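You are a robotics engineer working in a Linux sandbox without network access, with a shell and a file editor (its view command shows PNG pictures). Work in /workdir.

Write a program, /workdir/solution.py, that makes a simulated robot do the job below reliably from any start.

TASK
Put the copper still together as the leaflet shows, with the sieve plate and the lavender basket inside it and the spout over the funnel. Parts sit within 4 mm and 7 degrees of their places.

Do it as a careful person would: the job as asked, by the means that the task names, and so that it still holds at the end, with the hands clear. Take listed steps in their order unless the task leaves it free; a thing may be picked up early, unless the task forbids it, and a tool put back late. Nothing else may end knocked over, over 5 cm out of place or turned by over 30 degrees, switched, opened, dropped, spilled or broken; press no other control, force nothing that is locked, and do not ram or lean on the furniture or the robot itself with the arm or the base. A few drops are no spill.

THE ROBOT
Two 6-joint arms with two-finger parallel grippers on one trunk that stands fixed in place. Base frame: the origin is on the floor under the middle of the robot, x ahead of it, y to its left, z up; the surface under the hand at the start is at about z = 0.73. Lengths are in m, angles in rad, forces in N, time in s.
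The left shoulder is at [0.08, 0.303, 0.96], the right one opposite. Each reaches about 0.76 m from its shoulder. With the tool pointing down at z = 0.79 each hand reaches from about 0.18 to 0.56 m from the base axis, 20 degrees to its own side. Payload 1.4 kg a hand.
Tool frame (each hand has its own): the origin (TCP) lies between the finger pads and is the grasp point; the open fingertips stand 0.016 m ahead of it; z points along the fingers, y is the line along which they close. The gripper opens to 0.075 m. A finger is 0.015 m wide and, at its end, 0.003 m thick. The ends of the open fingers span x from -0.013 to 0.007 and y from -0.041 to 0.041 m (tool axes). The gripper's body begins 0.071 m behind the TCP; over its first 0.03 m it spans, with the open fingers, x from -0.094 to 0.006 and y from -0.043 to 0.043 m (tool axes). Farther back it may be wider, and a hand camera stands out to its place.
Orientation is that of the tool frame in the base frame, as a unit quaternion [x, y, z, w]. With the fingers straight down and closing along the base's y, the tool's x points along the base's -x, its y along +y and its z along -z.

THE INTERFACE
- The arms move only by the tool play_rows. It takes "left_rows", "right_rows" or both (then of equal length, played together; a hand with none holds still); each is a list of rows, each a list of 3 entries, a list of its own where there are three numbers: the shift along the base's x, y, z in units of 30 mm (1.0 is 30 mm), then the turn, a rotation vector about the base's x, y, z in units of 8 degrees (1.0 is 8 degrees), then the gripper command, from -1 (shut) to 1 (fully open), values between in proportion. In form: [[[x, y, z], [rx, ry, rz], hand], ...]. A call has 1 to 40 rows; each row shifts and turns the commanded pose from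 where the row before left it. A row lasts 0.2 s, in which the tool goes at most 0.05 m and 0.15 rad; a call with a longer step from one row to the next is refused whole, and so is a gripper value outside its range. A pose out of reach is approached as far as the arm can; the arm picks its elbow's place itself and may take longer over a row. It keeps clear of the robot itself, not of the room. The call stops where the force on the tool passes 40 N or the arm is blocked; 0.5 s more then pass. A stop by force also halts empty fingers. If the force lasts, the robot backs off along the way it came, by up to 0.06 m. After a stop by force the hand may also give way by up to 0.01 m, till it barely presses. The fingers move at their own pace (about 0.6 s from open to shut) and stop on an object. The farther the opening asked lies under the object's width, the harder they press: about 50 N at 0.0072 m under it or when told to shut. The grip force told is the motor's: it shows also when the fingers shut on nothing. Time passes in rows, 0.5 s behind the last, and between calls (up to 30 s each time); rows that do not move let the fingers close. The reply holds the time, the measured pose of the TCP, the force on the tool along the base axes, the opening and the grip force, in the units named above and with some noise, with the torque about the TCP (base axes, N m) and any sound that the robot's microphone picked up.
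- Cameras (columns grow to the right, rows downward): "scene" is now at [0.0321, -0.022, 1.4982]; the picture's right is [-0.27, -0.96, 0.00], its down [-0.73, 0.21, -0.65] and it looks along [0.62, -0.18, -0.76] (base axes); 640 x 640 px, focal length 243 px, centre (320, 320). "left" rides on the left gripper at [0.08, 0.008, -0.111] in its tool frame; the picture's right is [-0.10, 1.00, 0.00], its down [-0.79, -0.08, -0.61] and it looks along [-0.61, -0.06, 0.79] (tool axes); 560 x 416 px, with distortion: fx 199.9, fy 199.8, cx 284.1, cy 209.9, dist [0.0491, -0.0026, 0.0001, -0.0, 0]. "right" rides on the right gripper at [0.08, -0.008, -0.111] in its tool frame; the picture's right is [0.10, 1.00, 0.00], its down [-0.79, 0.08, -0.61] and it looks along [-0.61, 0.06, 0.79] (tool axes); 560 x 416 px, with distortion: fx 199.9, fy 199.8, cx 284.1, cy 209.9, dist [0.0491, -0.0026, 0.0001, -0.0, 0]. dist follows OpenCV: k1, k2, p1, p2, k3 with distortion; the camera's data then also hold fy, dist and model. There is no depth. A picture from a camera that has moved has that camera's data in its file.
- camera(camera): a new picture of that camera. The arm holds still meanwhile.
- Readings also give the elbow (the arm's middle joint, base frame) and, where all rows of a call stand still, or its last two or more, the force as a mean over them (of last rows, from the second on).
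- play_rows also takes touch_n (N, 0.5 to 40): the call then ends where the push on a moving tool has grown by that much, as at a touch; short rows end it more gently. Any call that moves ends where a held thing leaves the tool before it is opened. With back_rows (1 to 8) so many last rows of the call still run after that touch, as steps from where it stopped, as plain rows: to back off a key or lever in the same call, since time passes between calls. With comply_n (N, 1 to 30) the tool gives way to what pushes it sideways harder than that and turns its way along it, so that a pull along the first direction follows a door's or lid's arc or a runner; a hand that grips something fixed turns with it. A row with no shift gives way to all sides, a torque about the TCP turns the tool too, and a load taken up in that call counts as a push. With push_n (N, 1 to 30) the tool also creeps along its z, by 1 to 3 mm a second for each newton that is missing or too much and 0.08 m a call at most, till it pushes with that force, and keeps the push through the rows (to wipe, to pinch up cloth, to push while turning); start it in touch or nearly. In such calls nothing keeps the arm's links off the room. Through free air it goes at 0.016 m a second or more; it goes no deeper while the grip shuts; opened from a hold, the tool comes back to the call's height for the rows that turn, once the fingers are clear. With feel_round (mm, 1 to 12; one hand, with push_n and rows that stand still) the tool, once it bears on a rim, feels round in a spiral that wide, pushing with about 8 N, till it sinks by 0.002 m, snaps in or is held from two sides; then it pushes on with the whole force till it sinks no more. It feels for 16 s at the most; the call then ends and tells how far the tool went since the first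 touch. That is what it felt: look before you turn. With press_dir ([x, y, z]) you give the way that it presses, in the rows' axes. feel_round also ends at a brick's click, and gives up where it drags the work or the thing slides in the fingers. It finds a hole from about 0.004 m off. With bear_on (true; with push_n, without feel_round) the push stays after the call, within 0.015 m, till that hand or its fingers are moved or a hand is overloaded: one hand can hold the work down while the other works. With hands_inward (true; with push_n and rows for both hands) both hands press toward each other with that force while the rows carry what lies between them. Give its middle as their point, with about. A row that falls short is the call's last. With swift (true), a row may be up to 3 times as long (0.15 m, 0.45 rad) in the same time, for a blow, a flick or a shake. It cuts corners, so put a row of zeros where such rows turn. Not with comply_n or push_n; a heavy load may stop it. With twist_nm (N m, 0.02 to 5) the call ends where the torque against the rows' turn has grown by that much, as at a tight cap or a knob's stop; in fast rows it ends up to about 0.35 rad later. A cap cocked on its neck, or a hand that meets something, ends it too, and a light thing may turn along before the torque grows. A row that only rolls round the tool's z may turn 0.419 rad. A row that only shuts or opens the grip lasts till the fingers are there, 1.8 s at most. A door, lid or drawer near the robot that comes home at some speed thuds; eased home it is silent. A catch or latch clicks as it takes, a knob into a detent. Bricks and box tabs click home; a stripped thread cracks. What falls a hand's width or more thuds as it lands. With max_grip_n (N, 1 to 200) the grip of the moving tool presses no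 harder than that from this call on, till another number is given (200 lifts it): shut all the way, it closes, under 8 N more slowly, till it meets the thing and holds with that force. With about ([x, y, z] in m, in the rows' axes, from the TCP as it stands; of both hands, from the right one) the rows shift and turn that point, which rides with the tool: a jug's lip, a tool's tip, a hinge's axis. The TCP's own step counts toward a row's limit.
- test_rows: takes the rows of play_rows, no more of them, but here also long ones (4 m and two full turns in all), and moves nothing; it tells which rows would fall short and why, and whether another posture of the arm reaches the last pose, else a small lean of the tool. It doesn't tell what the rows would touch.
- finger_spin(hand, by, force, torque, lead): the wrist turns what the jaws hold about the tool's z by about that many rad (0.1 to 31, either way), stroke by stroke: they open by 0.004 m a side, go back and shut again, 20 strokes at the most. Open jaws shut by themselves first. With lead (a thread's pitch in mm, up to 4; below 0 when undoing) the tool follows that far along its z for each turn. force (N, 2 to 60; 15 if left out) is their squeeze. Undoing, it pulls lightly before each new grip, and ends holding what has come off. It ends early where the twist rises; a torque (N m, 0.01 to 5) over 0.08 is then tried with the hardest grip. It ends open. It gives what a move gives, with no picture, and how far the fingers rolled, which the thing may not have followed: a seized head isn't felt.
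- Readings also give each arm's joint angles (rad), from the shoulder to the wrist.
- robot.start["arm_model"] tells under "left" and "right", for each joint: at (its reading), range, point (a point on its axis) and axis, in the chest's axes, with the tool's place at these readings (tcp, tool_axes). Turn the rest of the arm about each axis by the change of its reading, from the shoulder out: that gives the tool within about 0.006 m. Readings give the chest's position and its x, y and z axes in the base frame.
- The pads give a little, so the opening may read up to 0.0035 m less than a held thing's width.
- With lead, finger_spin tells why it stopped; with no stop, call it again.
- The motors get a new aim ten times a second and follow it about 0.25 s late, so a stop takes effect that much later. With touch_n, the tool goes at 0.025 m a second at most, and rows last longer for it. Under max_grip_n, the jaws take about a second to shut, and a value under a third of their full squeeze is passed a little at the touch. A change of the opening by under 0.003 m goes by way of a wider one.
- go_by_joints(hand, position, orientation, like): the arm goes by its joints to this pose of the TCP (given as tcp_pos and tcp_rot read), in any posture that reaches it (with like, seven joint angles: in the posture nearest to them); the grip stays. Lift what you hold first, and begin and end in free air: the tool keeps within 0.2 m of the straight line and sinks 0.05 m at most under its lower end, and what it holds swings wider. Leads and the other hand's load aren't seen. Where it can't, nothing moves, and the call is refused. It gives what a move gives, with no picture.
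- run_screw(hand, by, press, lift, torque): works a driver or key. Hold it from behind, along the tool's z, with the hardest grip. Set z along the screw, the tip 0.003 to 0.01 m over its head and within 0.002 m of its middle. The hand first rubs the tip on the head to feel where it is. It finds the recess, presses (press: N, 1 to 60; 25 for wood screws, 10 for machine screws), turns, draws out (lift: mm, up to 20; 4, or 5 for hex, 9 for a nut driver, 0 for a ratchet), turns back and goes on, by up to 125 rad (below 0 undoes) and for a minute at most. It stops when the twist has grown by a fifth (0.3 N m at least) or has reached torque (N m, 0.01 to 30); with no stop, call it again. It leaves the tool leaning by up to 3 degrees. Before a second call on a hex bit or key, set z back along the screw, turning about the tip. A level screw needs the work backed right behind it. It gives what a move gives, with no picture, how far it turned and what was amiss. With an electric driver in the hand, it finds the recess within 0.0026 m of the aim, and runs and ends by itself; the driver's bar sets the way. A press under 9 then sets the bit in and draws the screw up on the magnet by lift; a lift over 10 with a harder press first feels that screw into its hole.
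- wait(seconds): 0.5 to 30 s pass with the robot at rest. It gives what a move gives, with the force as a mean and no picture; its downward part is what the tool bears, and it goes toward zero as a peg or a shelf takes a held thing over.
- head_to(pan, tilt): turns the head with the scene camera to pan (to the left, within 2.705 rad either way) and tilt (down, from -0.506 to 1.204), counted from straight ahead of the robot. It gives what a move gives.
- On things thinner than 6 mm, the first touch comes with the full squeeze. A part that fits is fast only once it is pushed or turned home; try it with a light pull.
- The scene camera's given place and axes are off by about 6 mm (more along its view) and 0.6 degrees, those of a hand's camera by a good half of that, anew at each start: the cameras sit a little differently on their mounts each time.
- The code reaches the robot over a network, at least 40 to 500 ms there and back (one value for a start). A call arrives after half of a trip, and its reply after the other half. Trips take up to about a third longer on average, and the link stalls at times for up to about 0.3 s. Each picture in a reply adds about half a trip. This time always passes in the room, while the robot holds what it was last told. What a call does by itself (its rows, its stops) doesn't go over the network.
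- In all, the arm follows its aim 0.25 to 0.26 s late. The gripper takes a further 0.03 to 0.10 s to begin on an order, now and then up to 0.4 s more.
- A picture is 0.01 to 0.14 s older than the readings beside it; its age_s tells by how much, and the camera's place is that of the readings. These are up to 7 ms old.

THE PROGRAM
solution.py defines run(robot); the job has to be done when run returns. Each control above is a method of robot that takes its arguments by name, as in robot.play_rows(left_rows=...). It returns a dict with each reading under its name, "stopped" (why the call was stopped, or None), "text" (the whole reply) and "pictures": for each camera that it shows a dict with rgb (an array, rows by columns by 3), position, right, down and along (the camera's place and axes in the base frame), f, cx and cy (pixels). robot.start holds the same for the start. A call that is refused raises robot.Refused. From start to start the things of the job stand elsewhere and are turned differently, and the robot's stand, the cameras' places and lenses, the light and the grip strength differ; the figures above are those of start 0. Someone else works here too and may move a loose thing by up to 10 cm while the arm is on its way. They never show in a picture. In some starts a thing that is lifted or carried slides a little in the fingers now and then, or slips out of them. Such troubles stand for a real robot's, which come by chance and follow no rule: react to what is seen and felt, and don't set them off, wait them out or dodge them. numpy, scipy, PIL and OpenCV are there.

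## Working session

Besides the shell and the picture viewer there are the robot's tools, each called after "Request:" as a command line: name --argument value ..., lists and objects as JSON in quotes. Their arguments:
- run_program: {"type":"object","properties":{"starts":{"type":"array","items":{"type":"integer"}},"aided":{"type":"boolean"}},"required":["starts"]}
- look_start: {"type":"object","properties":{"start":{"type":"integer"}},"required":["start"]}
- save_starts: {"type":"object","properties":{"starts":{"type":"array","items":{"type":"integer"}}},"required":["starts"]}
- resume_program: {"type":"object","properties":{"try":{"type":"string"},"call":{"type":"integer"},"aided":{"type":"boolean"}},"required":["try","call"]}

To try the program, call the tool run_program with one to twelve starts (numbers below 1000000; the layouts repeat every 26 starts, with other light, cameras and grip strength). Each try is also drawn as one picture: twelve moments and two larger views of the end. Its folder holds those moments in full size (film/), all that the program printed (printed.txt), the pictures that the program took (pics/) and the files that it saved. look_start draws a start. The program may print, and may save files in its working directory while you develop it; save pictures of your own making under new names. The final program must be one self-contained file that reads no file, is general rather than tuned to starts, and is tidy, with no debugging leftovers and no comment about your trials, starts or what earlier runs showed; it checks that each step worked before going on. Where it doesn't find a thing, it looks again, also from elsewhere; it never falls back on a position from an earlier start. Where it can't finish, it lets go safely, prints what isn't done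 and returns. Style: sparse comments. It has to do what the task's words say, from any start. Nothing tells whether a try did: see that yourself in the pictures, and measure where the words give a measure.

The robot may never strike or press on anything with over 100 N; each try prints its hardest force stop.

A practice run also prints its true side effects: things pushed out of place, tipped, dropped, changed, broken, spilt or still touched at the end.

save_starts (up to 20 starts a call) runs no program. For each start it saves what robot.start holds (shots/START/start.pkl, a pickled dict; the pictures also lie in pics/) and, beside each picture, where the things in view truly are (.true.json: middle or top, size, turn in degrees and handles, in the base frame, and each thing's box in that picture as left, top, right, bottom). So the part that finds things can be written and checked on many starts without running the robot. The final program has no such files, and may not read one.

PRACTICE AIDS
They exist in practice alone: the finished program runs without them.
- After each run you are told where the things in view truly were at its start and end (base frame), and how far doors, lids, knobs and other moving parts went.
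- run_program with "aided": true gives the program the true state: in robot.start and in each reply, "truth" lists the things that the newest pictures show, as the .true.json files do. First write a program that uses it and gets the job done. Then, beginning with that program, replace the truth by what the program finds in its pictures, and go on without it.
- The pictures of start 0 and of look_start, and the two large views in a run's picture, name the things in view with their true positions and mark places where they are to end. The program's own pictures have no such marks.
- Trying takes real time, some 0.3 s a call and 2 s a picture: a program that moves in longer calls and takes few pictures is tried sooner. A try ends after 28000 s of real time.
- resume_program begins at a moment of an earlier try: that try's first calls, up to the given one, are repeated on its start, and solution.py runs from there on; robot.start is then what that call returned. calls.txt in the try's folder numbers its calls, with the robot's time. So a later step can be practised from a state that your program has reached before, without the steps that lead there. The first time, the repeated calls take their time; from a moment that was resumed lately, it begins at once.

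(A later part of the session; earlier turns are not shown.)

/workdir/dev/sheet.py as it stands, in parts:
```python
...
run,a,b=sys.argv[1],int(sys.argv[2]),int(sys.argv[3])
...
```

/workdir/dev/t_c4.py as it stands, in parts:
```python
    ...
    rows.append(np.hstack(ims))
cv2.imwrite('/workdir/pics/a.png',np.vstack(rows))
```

Request:
run_program --starts '[75,76,77,78,79,80,81,82,83,84]' --aided false

```text
start 75: the program ran to its end; ended at 1060 s after 614 calls; force stops 0; side effects: none; picture: runs/031_start75/film.png
truly, at the start (base frame, m): still base middle [0.314, -0.129, 0.741], turned 3.0 degrees; spirit burner middle [0.265, 0.042, 0.746], turned 172.0 degrees; stove ring middle [0.397, 0.303, 0.754], turned -162.0 degrees; copper boiler middle [0.427, 0.212, 0.773], turned -90.0 degrees; sieve plate middle [0.206, 0.033, 0.743], turned -30.0 degrees; copper column middle [0.491, -0.017, 0.756], turned 72.0 degrees; lavender basket middle [0.483, 0.292, 0.749], turned -119.0 degrees; onion helmet middle [0.255, 0.329, 0.758], turned 67.0 degrees; square pillar middle [0.23, -0.351, 0.773], turned -91.0 degrees; blue receiving flask middle [0.411, -0.571, 0.747], turned 166.0 degrees; porcelain funnel middle [0.31, -0.286, 0.745], turned 72.0 degrees; cooling bucket middle [0.308, -0.529, 0.781], turned -99.0 degrees; cooling coil middle [0.196, -0.515, 0.785], turned -145.0 degrees; swan neck middle [0.445, -0.425, 0.782], turned -91.0 degrees; thermometer middle [0.241, -0.279, 0.745], turned -35.0 degrees; cooler board middle [0.333, -0.423, 0.766], turned -91.0 degrees
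truly, at the end (base frame, m): still base middle [0.314, -0.129, 0.741], turned 3.0 degrees; stove ring middle [0.229, -0.134, 0.77], turned -144.0 degrees; copper boiler middle [0.229, -0.134, 0.823], turned -34.0 degrees; copper column middle [0.229, -0.134, 0.876], turned 105.0 degrees; onion helmet middle [0.23, -0.135, 0.922], turned -132.0 degrees; square pillar middle [0.349, -0.127, 0.773], turned -88.0 degrees; blue receiving flask middle [0.411, -0.123, 0.764], turned -93.0 degrees; porcelain funnel middle [0.411, -0.124, 0.791], turned 150.0 degrees; cooling bucket middle [0.367, -0.125, 0.837], turned 2.0 degrees; cooling coil middle [0.349, -0.126, 0.855], turned -51.0 degrees; swan neck middle [0.289, -0.131, 0.93], turned 5.0 degrees; thermometer middle [0.23, -0.136, 0.977], turned -98.0 degrees; cooler board middle [0.333, -0.423, 0.766], turned -91.0 degrees; boiler board middle [0.335, 0.16, 0.736], turned -90.0 degrees; still leaflet middle [0.638, -0.253, 0.863], turned -92.0 degrees
The still is assembled.

start 76: the program ran to its end; ended at 1084 s after 634 calls; force stops 0; side effects: none; picture: runs/031_start76/film.png
truly, at the start (base frame, m): still base middle [0.419, 0.021, 0.741], turned -93.0 degrees; spirit burner middle [0.329, 0.289, 0.758], turned -15.0 degrees; stove ring middle [0.417, 0.23, 0.766], turned 72.0 degrees; copper boiler middle [0.477, 0.362, 0.773], turned -90.0 degrees; sieve plate middle [0.452, 0.443, 0.743], turned -69.0 degrees; copper column middle [0.544, 0.088, 0.756], turned 61.0 degrees; lavender basket middle [0.262, 0.436, 0.749], turned 7.0 degrees; onion helmet middle [0.679, 0.388, 0.758], turned 47.0 degrees; square pillar middle [0.267, -0.21, 0.773], turned -83.0 degrees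; blue receiving flask middle [0.524, -0.067, 0.754], turned 78.0 degrees; porcelain funnel middle [0.258, -0.066, 0.745], turned 140.0 degrees; cooling bucket middle [0.391, -0.372, 0.781], turned -104.0 degrees; cooling coil middle [0.381, -0.227, 0.785], turned 47.0 degrees; swan neck middle [0.491, -0.252, 0.782], turned -83.0 degrees; thermometer middle [0.469, -0.364, 0.745], turned 45.0 degrees; boiler board middle [0.385, 0.31, 0.736], turned -90.0 degrees
truly, at the end (base frame, m): still base middle [0.419, 0.021, 0.741], turned -93.0 degrees; spirit burner middle [0.424, 0.105, 0.762], turned -10.0 degrees; stove ring middle [0.423, 0.107, 0.77], turned 61.0 degrees; copper boiler middle [0.424, 0.107, 0.823], turned -130.0 degrees; copper column middle [0.425, 0.106, 0.876], turned 80.0 degrees; onion helmet middle [0.425, 0.106, 0.922], turned 21.0 degrees; square pillar middle [0.418, -0.014, 0.773], turned -93.0 degrees; blue receiving flask middle [0.415, -0.075, 0.764], turned 98.0 degrees; porcelain funnel middle [0.415, -0.075, 0.791], turned 114.0 degrees; cooling bucket middle [0.416, -0.032, 0.837], turned -94.0 degrees; cooling coil middle [0.417, -0.014, 0.855], turned 66.0 degrees; swan neck middle [0.421, 0.047, 0.93], turned -94.0 degrees; thermometer middle [0.425, 0.107, 0.977], turned 110.0 degrees; cooler board middle [0.38, -0.267, 0.766], turned -83.0 degrees; boiler board middle [0.385, 0.31, 0.736], turned -90.0 degrees
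Setback: the flask is not where it was
The still is assembled.

start 77: the program ran to its end; ended at 1127 s after 625 calls; force stops 0; side effects: none; picture: runs/031_start77/film.png
truly, at the start (base frame, m): still base middle [0.421, -0.072, 0.741], turned -55.0 degrees; stove ring middle [0.449, 0.339, 0.754], turned 160.0 degrees; copper boiler middle [0.65, 0.359, 0.765], turned -102.0 degrees; sieve plate middle [0.436, 0.233, 0.755], turned -73.0 degrees; copper column middle [0.441, 0.148, 0.764], turned -91.0 degrees; lavender basket middle [0.348, 0.352, 0.749], turned -7.0 degrees; onion helmet middle [0.538, 0.147, 0.766], turned -91.0 degrees; square pillar middle [0.33, -0.29, 0.773], turned -90.0 degrees; blue receiving flask middle [0.409, -0.389, 0.77], turned 101.0 degrees; porcelain funnel middle [0.297, -0.474, 0.745], turned 101.0 degrees; cooling bucket middle [0.498, -0.523, 0.751], turned 25.0 degrees; cooling coil middle [0.464, -0.292, 0.785], turned -179.0 degrees; swan neck middle [0.547, -0.36, 0.782], turned -90.0 degrees; thermometer middle [0.37, -0.493, 0.745], turned -4.0 degrees; boiler board middle [0.447, 0.2, 0.736], turned -91.0 degrees; cooler board middle [0.435, -0.36, 0.766], turned -90.0 degrees
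truly, at the end (base frame, m): still base middle [0.422, -0.072, 0.741], turned -55.0 degrees; spirit burner middle [0.373, -0.001, 0.762], turned -10.0 degrees; stove ring middle [0.374, -0.003, 0.77], turned 119.0 degrees; copper boiler middle [0.374, -0.003, 0.823], turned -149.0 degrees; copper column middle [0.373, -0.002, 0.876], turned -114.0 degrees; onion helmet middle [0.373, -0.003, 0.922], turned -110.0 degrees; square pillar middle [0.442, -0.1, 0.773], turned -55.0 degrees; blue receiving flask middle [0.477, -0.152, 0.764], turned 143.0 degrees; porcelain funnel middle [0.477, -0.152, 0.791], turned -149.0 degrees; cooling bucket middle [0.453, -0.115, 0.837], turned -55.0 degrees; cooling coil middle [0.442, -0.1, 0.855], turned -151.0 degrees; swan neck middle [0.408, -0.051, 0.93], turned -54.0 degrees; thermometer middle [0.373, -0.002, 0.977], turned 98.0 degrees; cooler board middle [0.435, -0.36, 0.766], turned -90.0 degrees; boiler board middle [0.447, 0.2, 0.736], turned -91.0 degrees
The still is assembled.

start 78: the program ran to its end; ended at 2269 s after 1089 calls; force stops 0; side effects: none; picture: runs/031_start78/film.png
truly, at the start (base frame, m): still base middle [0.547, -0.224, 0.741], turned -89.0 degrees; spirit burner middle [0.412, -0.117, 0.746], turned -32.0 degrees; stove ring middle [0.446, 0.219, 0.754], turned -94.0 degrees; copper boiler middle [0.575, 0.1, 0.773], turned -95.0 degrees; sieve plate middle [0.398, -0.047, 0.751], turned 150.0 degrees; copper column middle [0.469, 0.005, 0.764], turned -95.0 degrees; lavender basket middle [0.371, -0.203, 0.749], turned -60.0 degrees; onion helmet middle [0.566, -0.004, 0.766], turned -95.0 degrees; square pillar middle [0.37, -0.443, 0.773], turned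 -87.0 degrees; blue receiving flask middle [0.343, -0.655, 0.754], turned -134.0 degrees; porcelain funnel middle [0.654, -0.378, 0.745], turned 126.0 degrees; cooling bucket middle [0.518, -0.496, 0.781], turned -166.0 degrees; cooling coil middle [0.465, -0.638, 0.769], turned 104.0 degrees; swan neck middle [0.591, -0.499, 0.782], turned -87.0 degrees; thermometer middle [0.348, -0.301, 0.745], turned -158.0 degrees; boiler board middle [0.479, 0.056, 0.736], turned -95.0 degrees
truly, at the end (base frame, m): still base middle [0.482, -0.228, 0.741], turned -89.0 degrees; spirit burner middle [0.481, -0.143, 0.762], turned -101.0 degrees; stove ring middle [0.481, -0.144, 0.77], turned -123.0 degrees; copper boiler middle [0.481, -0.144, 0.823], turned -110.0 degrees; copper column middle [0.481, -0.143, 0.876], turned -105.0 degrees; onion helmet middle [0.482, -0.144, 0.922], turned -88.0 degrees; square pillar middle [0.482, -0.263, 0.773], turned -89.0 degrees; blue receiving flask middle [0.484, -0.325, 0.764], turned -173.0 degrees; porcelain funnel middle [0.485, -0.325, 0.791], turned 166.0 degrees; cooling bucket middle [0.483, -0.281, 0.837], turned -90.0 degrees; cooling coil middle [0.483, -0.264, 0.855], turned 158.0 degrees; swan neck middle [0.483, -0.203, 0.93], turned -89.0 degrees; thermometer middle [0.483, -0.143, 0.977], turned -156.0 degrees; cooler board middle [0.479, -0.506, 0.766], turned -87.0 degrees
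Setback: the seat of the pillar has moved
Setback: the seat of the pillar has moved
Setback: the seat of the pillar has moved
Setback: the left arm was stopped: stopped in row 9 (left hand): the held thing left the tool; the commanded pose is now the measured one
Setback: the boiler slipped out of the fingers
The still is assembled.

start 79: the program ran to its end; ended at 991 s after 611 calls; force stops 0; side effects: none; picture: runs/031_start79/film.png
truly, at the start (base frame, m): still base middle [0.498, -0.313, 0.741], turned -91.0 degrees; spirit burner middle [0.45, 0.12, 0.746], turned 97.0 degrees; stove ring middle [0.53, 0.113, 0.754], turned 12.0 degrees; copper boiler middle [0.596, 0.015, 0.773], turned -90.0 degrees; sieve plate middle [0.417, 0.042, 0.755], turned 102.0 degrees; copper column middle [0.499, -0.089, 0.764], turned -90.0 degrees; lavender basket middle [0.381, 0.113, 0.749], turned 75.0 degrees; onion helmet middle [0.329, -0.217, 0.758], turned 23.0 degrees; square pillar middle [0.375, -0.556, 0.773], turned -92.0 degrees; blue receiving flask middle [0.487, -0.597, 0.77], turned -144.0 degrees; porcelain funnel middle [0.373, -0.616, 0.749], turned -92.0 degrees; cooling bucket middle [0.474, -0.706, 0.781], turned -69.0 degrees; cooling coil middle [0.378, -0.341, 0.769], turned 124.0 degrees; swan neck middle [0.589, -0.632, 0.782], turned -92.0 degrees; thermometer middle [0.382, -0.479, 0.745], turned 15.0 degrees; cooler board middle [0.477, -0.629, 0.766], turned -92.0 degrees
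truly, at the end (base frame, m): still base middle [0.498, -0.313, 0.741], turned -91.0 degrees; spirit burner middle [0.5, -0.229, 0.762], turned 133.0 degrees; stove ring middle [0.501, -0.228, 0.77], turned -19.0 degrees; copper boiler middle [0.502, -0.228, 0.823], turned -106.0 degrees; sieve plate middle [0.501, -0.229, 0.855], turned 40.0 degrees; copper column middle [0.501, -0.229, 0.876], turned -119.0 degrees; lavender basket middle [0.502, -0.228, 0.893], turned 36.0 degrees; onion helmet middle [0.501, -0.229, 0.922], turned 21.0 degrees; square pillar middle [0.497, -0.348, 0.773], turned -93.0 degrees; blue receiving flask middle [0.496, -0.41, 0.764], turned -116.0 degrees; porcelain funnel middle [0.495, -0.411, 0.791], turned -56.0 degrees; cooling bucket middle [0.496, -0.366, 0.837], turned -95.0 degrees; cooling coil middle [0.498, -0.349, 0.855], turned 126.0 degrees; swan neck middle [0.5, -0.288, 0.93], turned -91.0 degrees; thermometer middle [0.5, -0.228, 0.977], turned 43.0 degrees
The still is assembled.

start 80: the program ran to its end; ended at 962 s after 589 calls; force stops 0; side effects: none; picture: runs/031_start80/film.png
truly, at the start (base frame, m): still base middle [0.462, -0.161, 0.741], turned -89.0 degrees; spirit burner middle [0.355, 0.092, 0.758], turned -150.0 degrees; stove ring middle [0.352, 0.264, 0.754], turned 59.0 degrees; copper boiler middle [0.539, 0.29, 0.765], turned 81.0 degrees; sieve plate middle [0.298, 0.036, 0.755], turned 27.0 degrees; copper column middle [0.602, -0.031, 0.756], turned 115.0 degrees; lavender basket middle [0.36, -0.175, 0.749], turned 139.0 degrees; onion helmet middle [0.489, 0.062, 0.766], turned -95.0 degrees; square pillar middle [0.33, -0.39, 0.773], turned -90.0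 degrees; blue receiving flask middle [0.323, -0.273, 0.754], turned 104.0 degrees; cooling bucket middle [0.404, -0.506, 0.781], turned 93.0 degrees; cooling coil middle [0.592, -0.334, 0.775], turned -87.0 degrees; swan neck middle [0.547, -0.46, 0.782], turned -90.0 degrees; thermometer middle [0.29, -0.352, 0.745], turned -3.0 degrees; cooler board middle [0.435, -0.46, 0.766], turned -90.0 degrees; boiler board middle [0.401, 0.122, 0.736], turned -95.0 degrees
truly, at the end (base frame, m): still base middle [0.462, -0.161, 0.741], turned -89.0 degrees; spirit burner middle [0.461, -0.077, 0.762], turned 8.0 degrees; stove ring middle [0.461, -0.077, 0.77], turned 0.0 degrees; copper boiler middle [0.462, -0.078, 0.823], turned 36.0 degrees; copper column middle [0.461, -0.077, 0.876], turned 99.0 degrees; onion helmet middle [0.462, -0.076, 0.922], turned -109.0 degrees; square pillar middle [0.463, -0.196, 0.773], turned -89.0 degrees; blue receiving flask middle [0.464, -0.259, 0.764], turned 89.0 degrees; porcelain funnel middle [0.465, -0.258, 0.791], turned 60.0 degrees; cooling bucket middle [0.464, -0.214, 0.837], turned -89.0 degrees; cooling coil middle [0.464, -0.195, 0.855], turned -121.0 degrees; swan neck middle [0.463, -0.135, 0.93], turned -88.0 degrees; thermometer middle [0.461, -0.076, 0.977], turned 80.0 degrees; cooler board middle [0.435, -0.46, 0.766], turned -90.0 degrees; boiler board middle [0.401, 0.122, 0.736], turned -95.0 degrees
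The still is assembled.

start 81: the program ran to its end; ended at 1415 s after 748 calls; force stops 0; side effects: none; picture: runs/031_start81/film.png
truly, at the start (base frame, m): still base middle [0.455, -0.068, 0.741], turned -5.0 degrees; spirit burner middle [0.611, 0.26, 0.745], turned -83.0 degrees; stove ring middle [0.308, 0.45, 0.754], turned -176.0 degrees; copper boiler middle [0.639, 0.45, 0.765], turned -94.0 degrees; sieve plate middle [0.346, 0.069, 0.743], turned 0.0 degrees; copper column middle [0.274, 0.12, 0.756], turned 60.0 degrees; lavender basket middle [0.6, 0.05, 0.749], turned -150.0 degrees; onion helmet middle [0.556, 0.122, 0.758], turned -171.0 degrees; square pillar middle [0.33, -0.19, 0.773], turned -90.0 degrees; blue receiving flask middle [0.627, -0.27, 0.747], turned -94.0 degrees; porcelain funnel middle [0.33, -0.25, 0.749], turned -90.0 degrees; cooling bucket middle [0.449, -0.305, 0.781], turned -112.0 degrees; cooling coil middle [0.304, -0.394, 0.775], turned 9.0 degrees; swan neck middle [0.547, -0.26, 0.782], turned -90.0 degrees; thermometer middle [0.37, -0.413, 0.745], turned 150.0 degrees; boiler board middle [0.435, 0.31, 0.736], turned -90.0 degrees
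truly, at the end (base frame, m): still base middle [0.455, -0.068, 0.741], turned -5.0 degrees; spirit burner middle [0.37, -0.06, 0.762], turned -54.0 degrees; stove ring middle [0.37, -0.061, 0.77], turned 88.0 degrees; copper boiler middle [0.369, -0.061, 0.823], turned -162.0 degrees; copper column middle [0.37, -0.061, 0.876], turned 41.0 degrees; onion helmet middle [0.371, -0.061, 0.922], turned 152.0 degrees; square pillar middle [0.49, -0.071, 0.773], turned -95.0 degrees; blue receiving flask middle [0.552, -0.077, 0.764], turned 159.0 degrees; porcelain funnel middle [0.552, -0.076, 0.791], turned -110.0 degrees; cooling bucket middle [0.508, -0.072, 0.837], turned -5.0 degrees; cooling coil middle [0.491, -0.07, 0.855], turned 117.0 degrees; swan neck middle [0.43, -0.065, 0.93], turned -5.0 degrees; thermometer middle [0.37, -0.06, 0.977], turned -155.0 degrees; boiler board middle [0.435, 0.31, 0.736], turned -90.0 degrees; cooler board middle [0.436, -0.261, 0.766], turned -90.0 degrees
Setback: the right arm was stopped: stopped in row 12 (right hand): the held thing left the tool; the commanded pose is now the measured one
Setback: the column slipped out of the fingers
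The still is assembled.

start 82: the program ran to its end; ended at 1170 s after 705 calls; force stops 0; side effects: none; picture: runs/031_start82/film.png
truly, at the start (base frame, m): still base middle [0.474, -0.093, 0.741], turned -26.0 degrees; spirit burner middle [0.346, 0.217, 0.758], turned 6.0 degrees; stove ring middle [0.516, 0.304, 0.754], turned 50.0 degrees; copper boiler middle [0.621, 0.29, 0.768], turned 36.0 degrees; sieve plate middle [0.352, 0.307, 0.743], turned -147.0 degrees; copper column middle [0.48, 0.108, 0.764], turned -90.0 degrees; lavender basket middle [0.465, 0.196, 0.761], turned 75.0 degrees; onion helmet middle [0.577, 0.108, 0.766], turned -90.0 degrees; square pillar middle [0.381, -0.338, 0.773], turned -92.0 degrees; blue receiving flask middle [0.356, -0.56, 0.754], turned -163.0 degrees; porcelain funnel middle [0.581, -0.258, 0.745], turned -158.0 degrees; cooling bucket middle [0.455, -0.472, 0.781], turned -126.0 degrees; cooling coil middle [0.445, -0.263, 0.769], turned 0.0 degrees; swan neck middle [0.595, -0.417, 0.782], turned -92.0 degrees; thermometer middle [0.334, -0.245, 0.745], turned -117.0 degrees; cooler board middle [0.483, -0.413, 0.766], turned -92.0 degrees
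truly, at the end (base frame, m): still base middle [0.475, -0.094, 0.741], turned -26.0 degrees; spirit burner middle [0.397, -0.057, 0.762], turned -132.0 degrees; stove ring middle [0.398, -0.057, 0.77], turned 2.0 degrees; copper boiler middle [0.398, -0.058, 0.823], turned -20.0 degrees; copper column middle [0.397, -0.058, 0.876], turned -118.0 degrees; onion helmet middle [0.398, -0.058, 0.922], turned -112.0 degrees; square pillar middle [0.506, -0.109, 0.773], turned -26.0 degrees; blue receiving flask middle [0.563, -0.135, 0.764], turned -100.0 degrees; porcelain funnel middle [0.564, -0.135, 0.791], turned -168.0 degrees; cooling bucket middle [0.523, -0.116, 0.837], turned -26.0 degrees; cooling coil middle [0.507, -0.108, 0.855], turned 27.0 degrees; swan neck middle [0.452, -0.082, 0.93], turned -25.0 degrees; thermometer middle [0.398, -0.056, 0.977], turned -106.0 degrees; cooler board middle [0.483, -0.413, 0.766], turned -92.0 degrees; boiler board middle [0.485, 0.16, 0.736], turned -90.0 degrees
The still is assembled.

start 83: the program ran to its end; ended at 1025 s after 628 calls; force stops 0; side effects: none; picture: runs/031_start83/film.png
truly, at the start (base frame, m): still base middle [0.515, -0.225, 0.741], turned -90.0 degrees; spirit burner middle [0.474, 0.001, 0.756], turned -108.0 degrees; stove ring middle [0.355, 0.203, 0.754], turned -116.0 degrees; copper boiler middle [0.564, 0.104, 0.773], turned -91.0 degrees; sieve plate middle [0.489, 0.135, 0.755], turned -169.0 degrees; copper column middle [0.662, 0.208, 0.756], turned -131.0 degrees; lavender basket middle [0.612, -0.025, 0.761], turned -156.0 degrees; onion helmet middle [0.447, 0.222, 0.758], turned 82.0 degrees; square pillar middle [0.377, -0.44, 0.773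], turned -90.0 degrees; blue receiving flask middle [0.472, -0.646, 0.754], turned 140.0 degrees; porcelain funnel middle [0.658, -0.214, 0.745], turned 31.0 degrees; cooling bucket middle [0.375, -0.242, 0.765], turned 172.0 degrees; cooling coil middle [0.447, -0.453, 0.785], turned -111.0 degrees; swan neck middle [0.594, -0.508, 0.782], turned -90.0 degrees; thermometer middle [0.367, -0.319, 0.745], turned -38.0 degrees; cooler board middle [0.482, -0.509, 0.766], turned -90.0 degrees
truly, at the end (base frame, m): still base middle [0.515, -0.225, 0.741], turned -90.0 degrees; stove ring middle [0.517, -0.14, 0.77], turned -154.0 degrees; copper boiler middle [0.517, -0.141, 0.823], turned -121.0 degrees; copper column middle [0.517, -0.141, 0.876], turned -161.0 degrees; lavender basket middle [0.518, -0.14, 0.893], turned -157.0 degrees; onion helmet middle [0.517, -0.14, 0.922], turned 43.0 degrees; square pillar middle [0.515, -0.26, 0.773], turned -90.0 degrees; blue receiving flask middle [0.516, -0.323, 0.764], turned -161.0 degrees; porcelain funnel middle [0.517, -0.322, 0.791], turned 46.0 degrees; cooling bucket middle [0.516, -0.278, 0.837], turned -90.0 degrees; cooling coil middle [0.517, -0.26, 0.855], turned -73.0 degrees; swan neck middle [0.517, -0.199, 0.93], turned -90.0 degrees; thermometer middle [0.517, -0.139, 0.977], turned -29.0 degrees; cooler board middle [0.482, -0.509, 0.766], turned -90.0 degrees; boiler board middle [0.468, 0.05, 0.736], turned -91.0 degrees
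The still is assembled.

start 84: the program ran to its end; ended at 1106 s after 684 calls; force stops 0; side effects: none; picture: runs/031_start84/film.png
truly, at the start (base frame, m): still base middle [0.415, -0.125, 0.741], turned -90.0 degrees; spirit burner middle [0.391, 0.127, 0.758], turned 166.0 degrees; stove ring middle [0.308, 0.165, 0.766], turned 167.0 degrees; copper boiler middle [0.587, 0.258, 0.765], turned -67.0 degrees; sieve plate middle [0.314, 0.003, 0.743], turned 119.0 degrees; copper column middle [0.528, -0.026, 0.756], turned 10.0 degrees; lavender basket middle [0.334, 0.287, 0.749], turned -166.0 degrees; onion helmet middle [0.477, 0.108, 0.766], turned -90.0 degrees; square pillar middle [0.28, -0.34, 0.773], turned -90.0 degrees; blue receiving flask middle [0.391, -0.335, 0.77], turned -78.0 degrees; porcelain funnel middle [0.558, -0.488, 0.745], turned 22.0 degrees; cooling bucket middle [0.376, -0.547, 0.767], turned -159.0 degrees; cooling coil middle [0.296, -0.222, 0.769], turned -41.0 degrees; swan neck middle [0.497, -0.41, 0.782], turned -90.0 degrees; thermometer middle [0.23, -0.358, 0.745], turned -56.0 degrees; boiler board middle [0.385, 0.16, 0.736], turned -90.0 degrees
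truly, at the end (base frame, m): still base middle [0.415, -0.125, 0.741], turned -90.0 degrees; spirit burner middle [0.416, -0.039, 0.762], turned 45.0 degrees; stove ring middle [0.416, -0.041, 0.77], turned 151.0 degrees; copper boiler middle [0.416, -0.041, 0.823], turned -105.0 degrees; copper column middle [0.416, -0.041, 0.876], turned -43.0 degrees; onion helmet middle [0.416, -0.042, 0.922], turned -122.0 degrees; square pillar middle [0.415, -0.16, 0.773], turned -90.0 degrees; blue receiving flask middle [0.415, -0.222, 0.764], turned -109.0 degrees; porcelain funnel middle [0.416, -0.223, 0.791], turned 52.0 degrees; cooling bucket middle [0.416, -0.179, 0.837], turned -90.0 degrees; cooling coil middle [0.416, -0.162, 0.855], turned -44.0 degrees; swan neck middle [0.417, -0.101, 0.93], turned -90.0 degrees; thermometer middle [0.417, -0.042, 0.977], turned -120.0 degrees; cooler board middle [0.385, -0.41, 0.766], turned -90.0 degrees; boiler board middle [0.385, 0.16, 0.736], turned -90.0 degrees
The still is assembled.
```

```bash
cd /workdir; cp solution.py dev/final_v2.py; ls runs/031_start78 runs/031_start78/film; ls runs/031_start78/pics | wc -l; cat runs/031_start78/printed.txt; df -h . | tail -1
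```

```text
runs/031_start78:
calls.txt
film
film.png
pics
printed.txt
solution.py

runs/031_start78/film:
00_0s.png
01_49s.png
02_127s.png
03_224s.png
04_348s.png
05_538s.png
06_791s.png
07_976s.png
08_1202s.png
09_1561s.png
10_1920s.png
11_2269s.png
604
Setback: the seat of the pillar has moved
Setback: the seat of the pillar has moved
Setback: the seat of the pillar has moved
Setback: the left arm was stopped: stopped in row 9 (left hand): the held thing left the tool; the commanded pose is now the measured one
Setback: the boiler slipped out of the fingers
The still is assembled.
/dev/vda        252G   13G   69G  16% /
```

View /workdir/runs/031_start78/film.png

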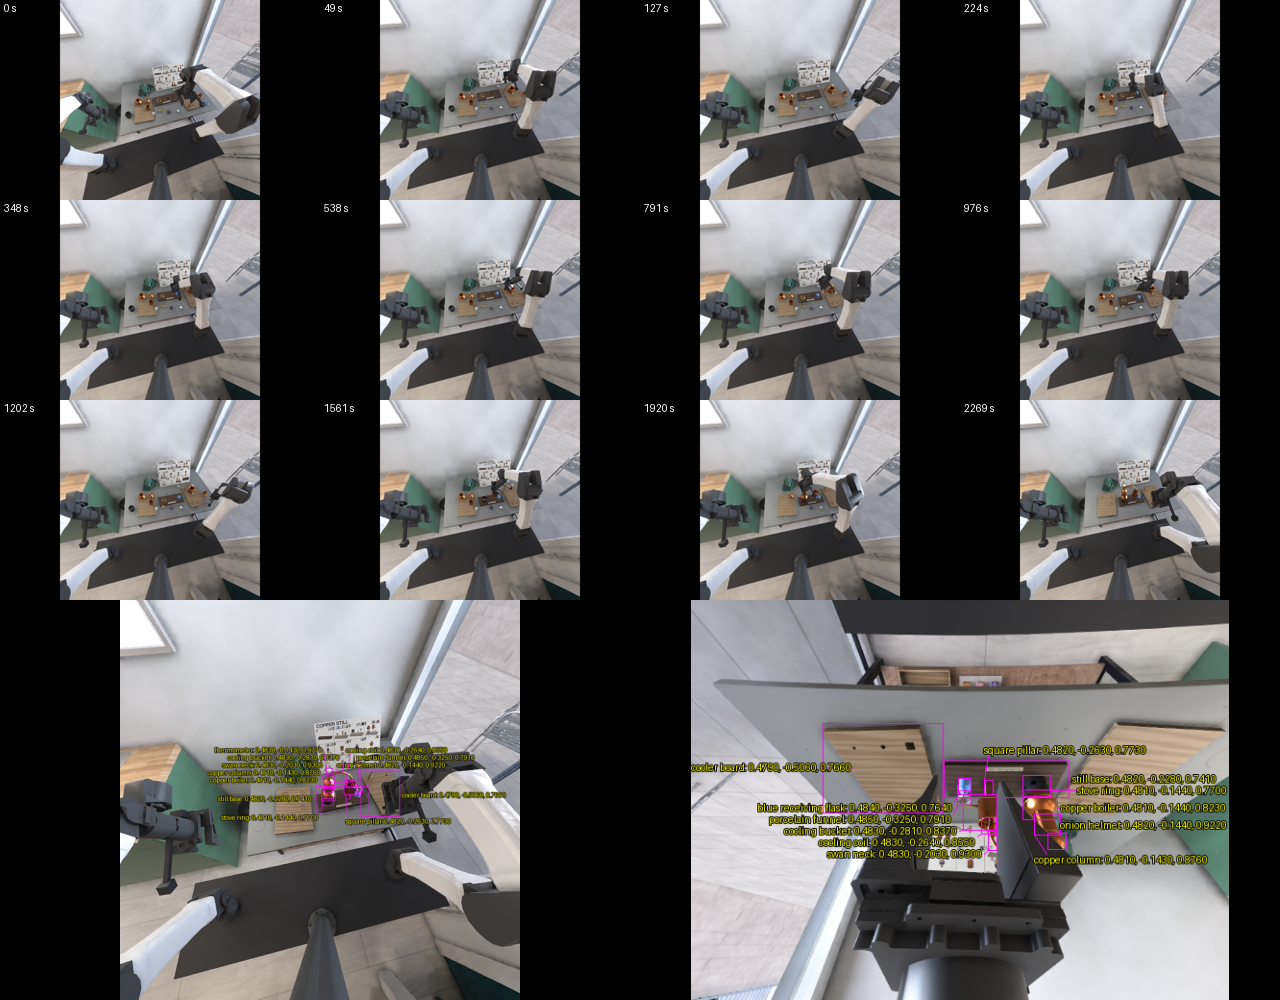

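```bash
cd /workdir; python - <<'E'
import cv2,glob,numpy as np
fs=sorted(glob.glob('runs/031_start78/film/*.png'))
ims=[cv2.imread(f) for f in fs];print(ims[0].shape)
s=ims[0].shape[0]/640
c=[cv2.resize(i[int(190*s):int(370*s),int(240*s):int(480*s)],(480,360),interpolation=cv2.INTER_CUBIC) for i in ims]
for i,f in zip(c,fs): cv2.putText(i,f.split('/')[-1],(5,20),0,.6,(0,255,255),2)
cv2.imwrite('pics/a.png',np.vstack([np.hstack(c[k:k+3]) for k in (0,3,6,9)]))
E
head -c 1500 runs/031_start78/calls.txt; grep -c . runs/031_start78/calls.txt; ls runs/031_start78/pics | sed -n 1,12p
```

```text
(400, 640, 3)
1 2.6 s play_rows
2 5.1 s play_rows
3 6.5 s head_to
4 7.0 s camera
5 15.3 s play_rows
6 15.9 s camera
7 18.7 s play_rows
8 19.1 s camera
9 21.9 s play_rows
10 22.3 s camera
11 25.4 s play_rows
12 25.8 s camera
13 28.5 s play_rows
14 28.9 s camera
15 31.7 s play_rows
16 32.1 s camera
17 36.4 s play_rows
18 39.3 s play_rows
19 39.8 s camera
20 42.6 s play_rows
21 43.1 s camera
22 45.8 s play_rows
23 46.2 s camera
24 49.4 s play_rows
25 49.8 s camera
26 52.5 s play_rows
27 53.0 s camera
28 55.8 s play_rows
29 56.1 s camera
30 59.3 s play_rows
31 59.7 s camera
32 62.4 s play_rows
33 62.8 s camera
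34 65.5 s play_rows
35 66.0 s camera
36 70.5 s play_rows
37 70.9 s camera
38 105.5 s play_rows
39 106.0 s camera
40 108.9 s play_rows
41 109.4 s camera
42 112.2 s play_rows
43 114.0 s play_rows
44 115.8 s play_rows
45 117.6 s play_rows
46 118.0 s camera
47 120.2 s play_rows
48 124.2 s play_rows
49 126.6 s play_rows
50 127.0 s camera
51 132.9 s play_rows
52 133.4 s camera
53 135.7 s play_rows
54 136.2 s camera
55 138.3 s play_rows
56 140.1 s play_rows
57 141.8 s play_rows
58 142.3 s camera
59 144.4 s play_rows
60 146.2 s play_rows
61 148.0 s play_rows
62 149.7 s play_rows
63 151.4 s play_rows
64 151.8 s camera
65 153.7 s play_rows
66 156.0 s play_rows
67 158.6 s play_rows
68 159.1 s camera
69 164.0 s play_rows
70 164.5 s camera
71 170.4 s play_rows
72 170.7 s camera
73 173.4 s play_rows
74 173.8 s camera
75 176.7 s play_rows
76 178.5 s play_rows
77 180.2 s play_rows
78 182.0 s play_rows
71089
000_left.json
000_left.png
000_right.json
000_right.png
000_scene.json
000_scene.png
005_scene.json
005_scene.png
008_left.json
008_left.png
010_left.json
010_left.png
```

View /workdir/pics/a.png

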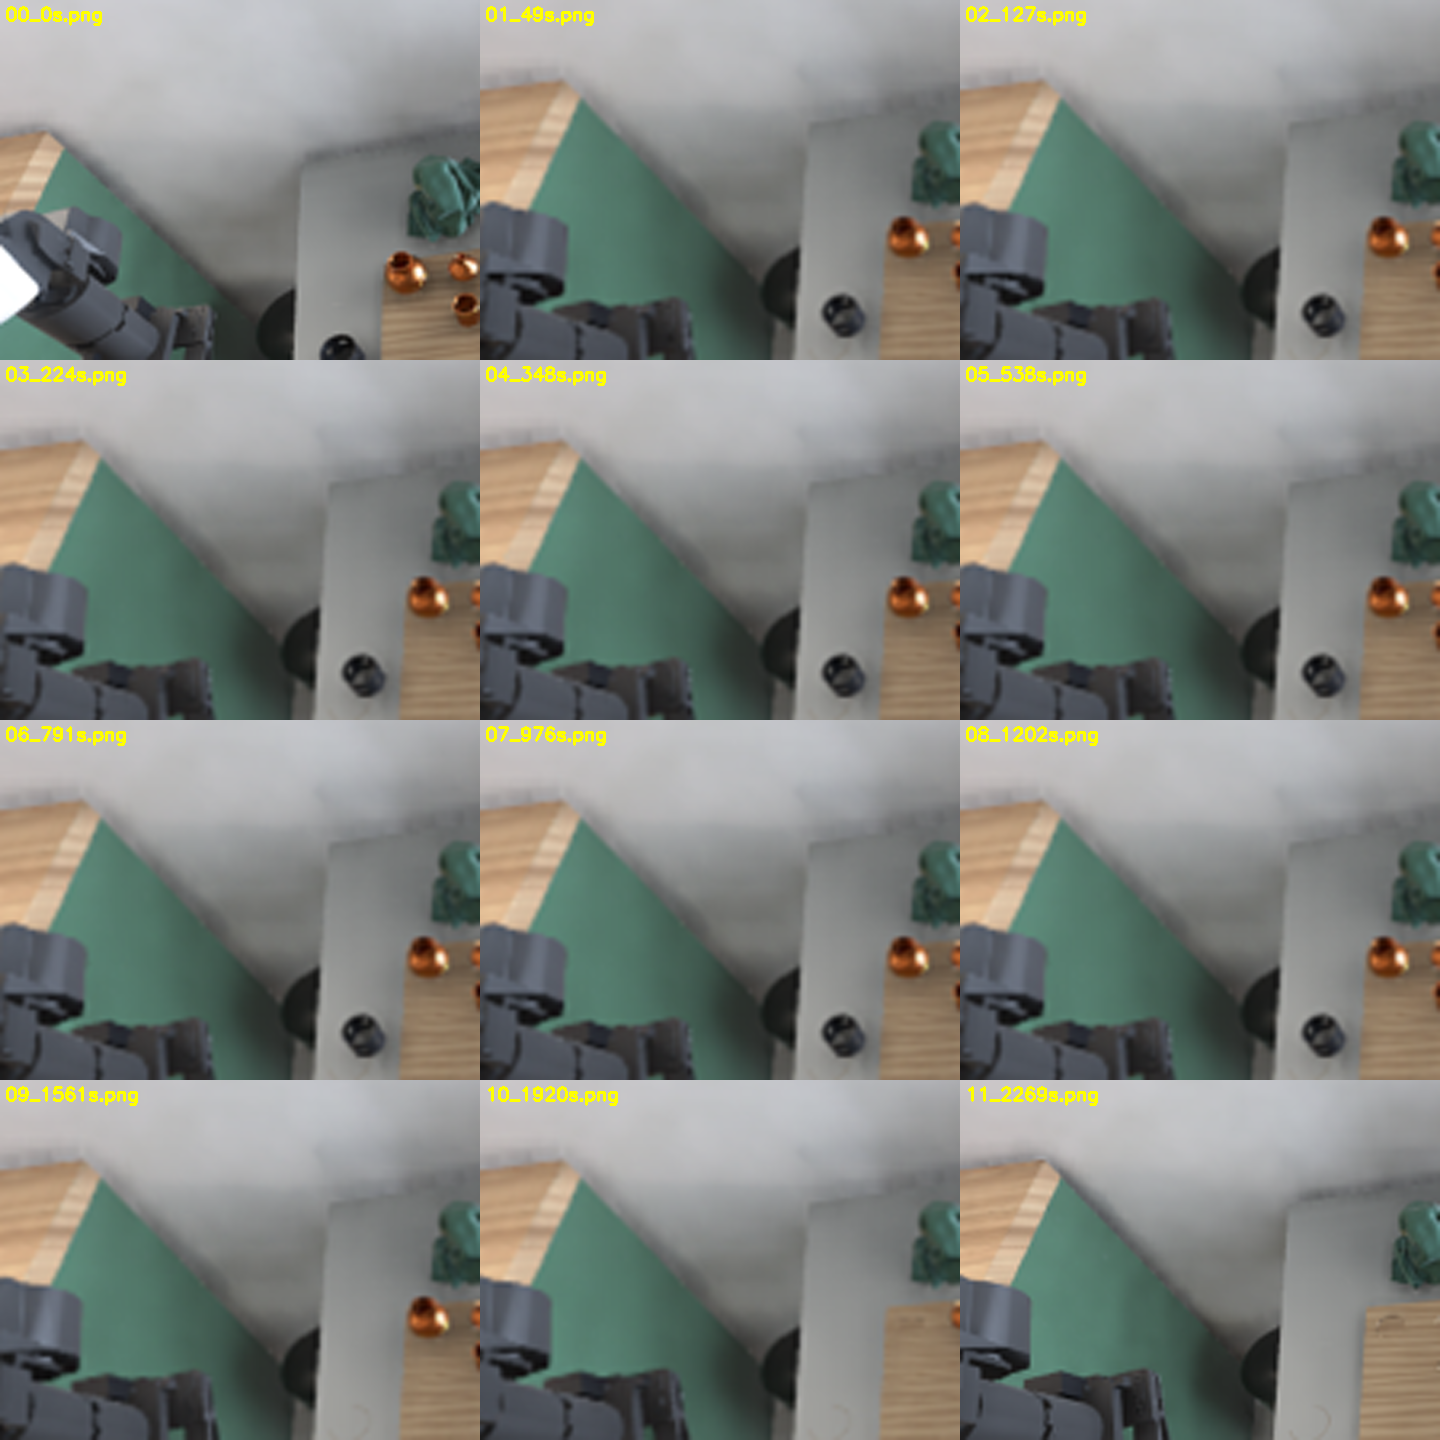

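```bash
cd /workdir; python - <<'E'
import cv2,glob,numpy as np
fs=sorted(glob.glob('runs/031_start78/film/*.png'))
ims=[cv2.imread(f) for f in fs]
c=[cv2.resize(i[130:235,290:430],(480,360),interpolation=cv2.INTER_CUBIC) for i in ims]
for i,f in zip(c,fs): cv2.putText(i,f.split('/')[-1],(5,20),0,.6,(0,255,255),2)
cv2.imwrite('pics/a.png',np.vstack([np.hstack(c[k:k+3]) for k in (0,3,6,9)]))
E
cat dev/sheet.py; ls runs/031_start78/pics | grep png | tr '\n' ' ' | sed 's/.png//g'
```

```text
import glob,cv2,numpy as np,sys
run,a,b=sys.argv[1],int(sys.argv[2]),int(sys.argv[3])
fs=sorted(glob.glob(f'/workdir/runs/{run}/pics/*.png'),key=lambda f:int(f.split('/')[-1].split('_')[0]))
fs=[f for f in fs if a<=int(f.split('/')[-1].split('_')[0])<=b]
if len(sys.argv)>4: fs=[f for f in fs if sys.argv[4] in f.split('/')[-1]]
print([f.split('/')[-1] for f in fs])
ims=[]
for f in fs[:12]:
    im=cv2.imread(f)
    if 'scene' in f: im=im[110:526,40:600].copy()
    cv2.putText(im,f.split('/')[-1],(5,20),0,0.7,(0,255,255),2); ims.append(im)
while len(ims)%3: ims.append(0*ims[0])
cv2.imwrite('/workdir/pics/a.png',np.vstack([np.hstack(ims[i:i+3]) for i in range(0,len(ims),3)]))
000_left 000_right 000_scene 005_scene 008_left 010_left 013_left 015_left 018_left 020_left 024_right 027_right 029_right 032_right 034_right 037_right 039_right 042_right 044_right 047_scene 050_right 052_right 058_right 064_right 066_right 069_right 074_right 081_right 086_right 088_right 091_right 093_right 099_right 1002_right 1007_right 1009_right 1011_right 1014_right 1024_right 1028_right 1030_right 1032_right 1035_right 103_right 1040_right 1044_right 1046_right 1048_right 1052_right 1063_right 1067_right 1069_right 106_right 1071_right 1073_right 1077_right 1082_right 1084_right 1086_right 1089_right 108_right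 1098_right 1102_right 1104_right 1106_right 1108_right 1112_right 1117_right 1119_right 1121_right 1124_right 1132_right 1136_right 1138_right 113_right 1140_right 1142_right 1144_right 1146_right 1149_right 1151_right 1153_right 1155_right 127_right 131_right 134_right 136_right 139_right 141_right 148_right 152_right 155_right 157_right 161_right 180_right 185_right 204_right 210_right 228_right 233_right 250_right 257_right 274_right 280_right 289_right 291_right 302_right 304_right 306_right 308_right 311_right 313_right 315_right 317_right 319_right 321_right 324_right 326_right 328_right 331_right 333_right 335_right 340_right 344_right 347_right 349_right 358_right 360_right 362_right 365_right 367_right 372_right 377_right 379_right 382_right 385_right 400_right 402_right 405_right 407_right 409_right 411_right 413_right 415_right 418_right 420_right 422_right 424_right 427_right 439_right 442_right 445_right 447_right 449_right 451_right 453_right 455_right 458_right 460_right 462_right 464_right 468_right 493_right 495_right 497_right 499_right 501_right 503_right 506_right 508_right 510_right 512_right 514_right 516_right 518_right 520_right 523_right 525_right 527_right 529_right 551_right 553_right 555_right 557_right 559_right 564_right 568_right 570_right 572_right 578_right 584_right 588_right 590_right 592_right 594_right 596_right 598_right 603_right 609_right 611_right 613_right 616_right 626_right 630_right 632_right 634_right 636_right 641_right 646_right 648_right 650_right 654_right 660_right 664_right 666_right 668_right 670_right 676_right 681_right 683_right 685_right 689_right 698_right 702_right 704_right 706_right 710_left 712_left 717_left 721_left 723_left 725_left 729_left 735_left 739_left 741_left 744_right 746_right 752_right 756_right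 758_right 760_right 764_right 774_right 778_right 793_right 798_right 800_right 803_left 805_left 809_left 813_left 819_left 821_left 823_left 825_left 827_left 829_left 836_left 841_left 843_left 845_left 850_left 856_left 858_left 860_left 867_left 871_left 873_left 876_right 878_right 885_right 889_right 891_right 893_right 897_right 911_right 915_right 917_right 919_right 921_right 923_right 929_right 934_right 936_right 938_right 942_right 952_right 956_right 958_right 960_right 962_right 966_right 971_right 973_right 975_right 980_right 988_right 992_right 994_right 996_right 998_right 
```

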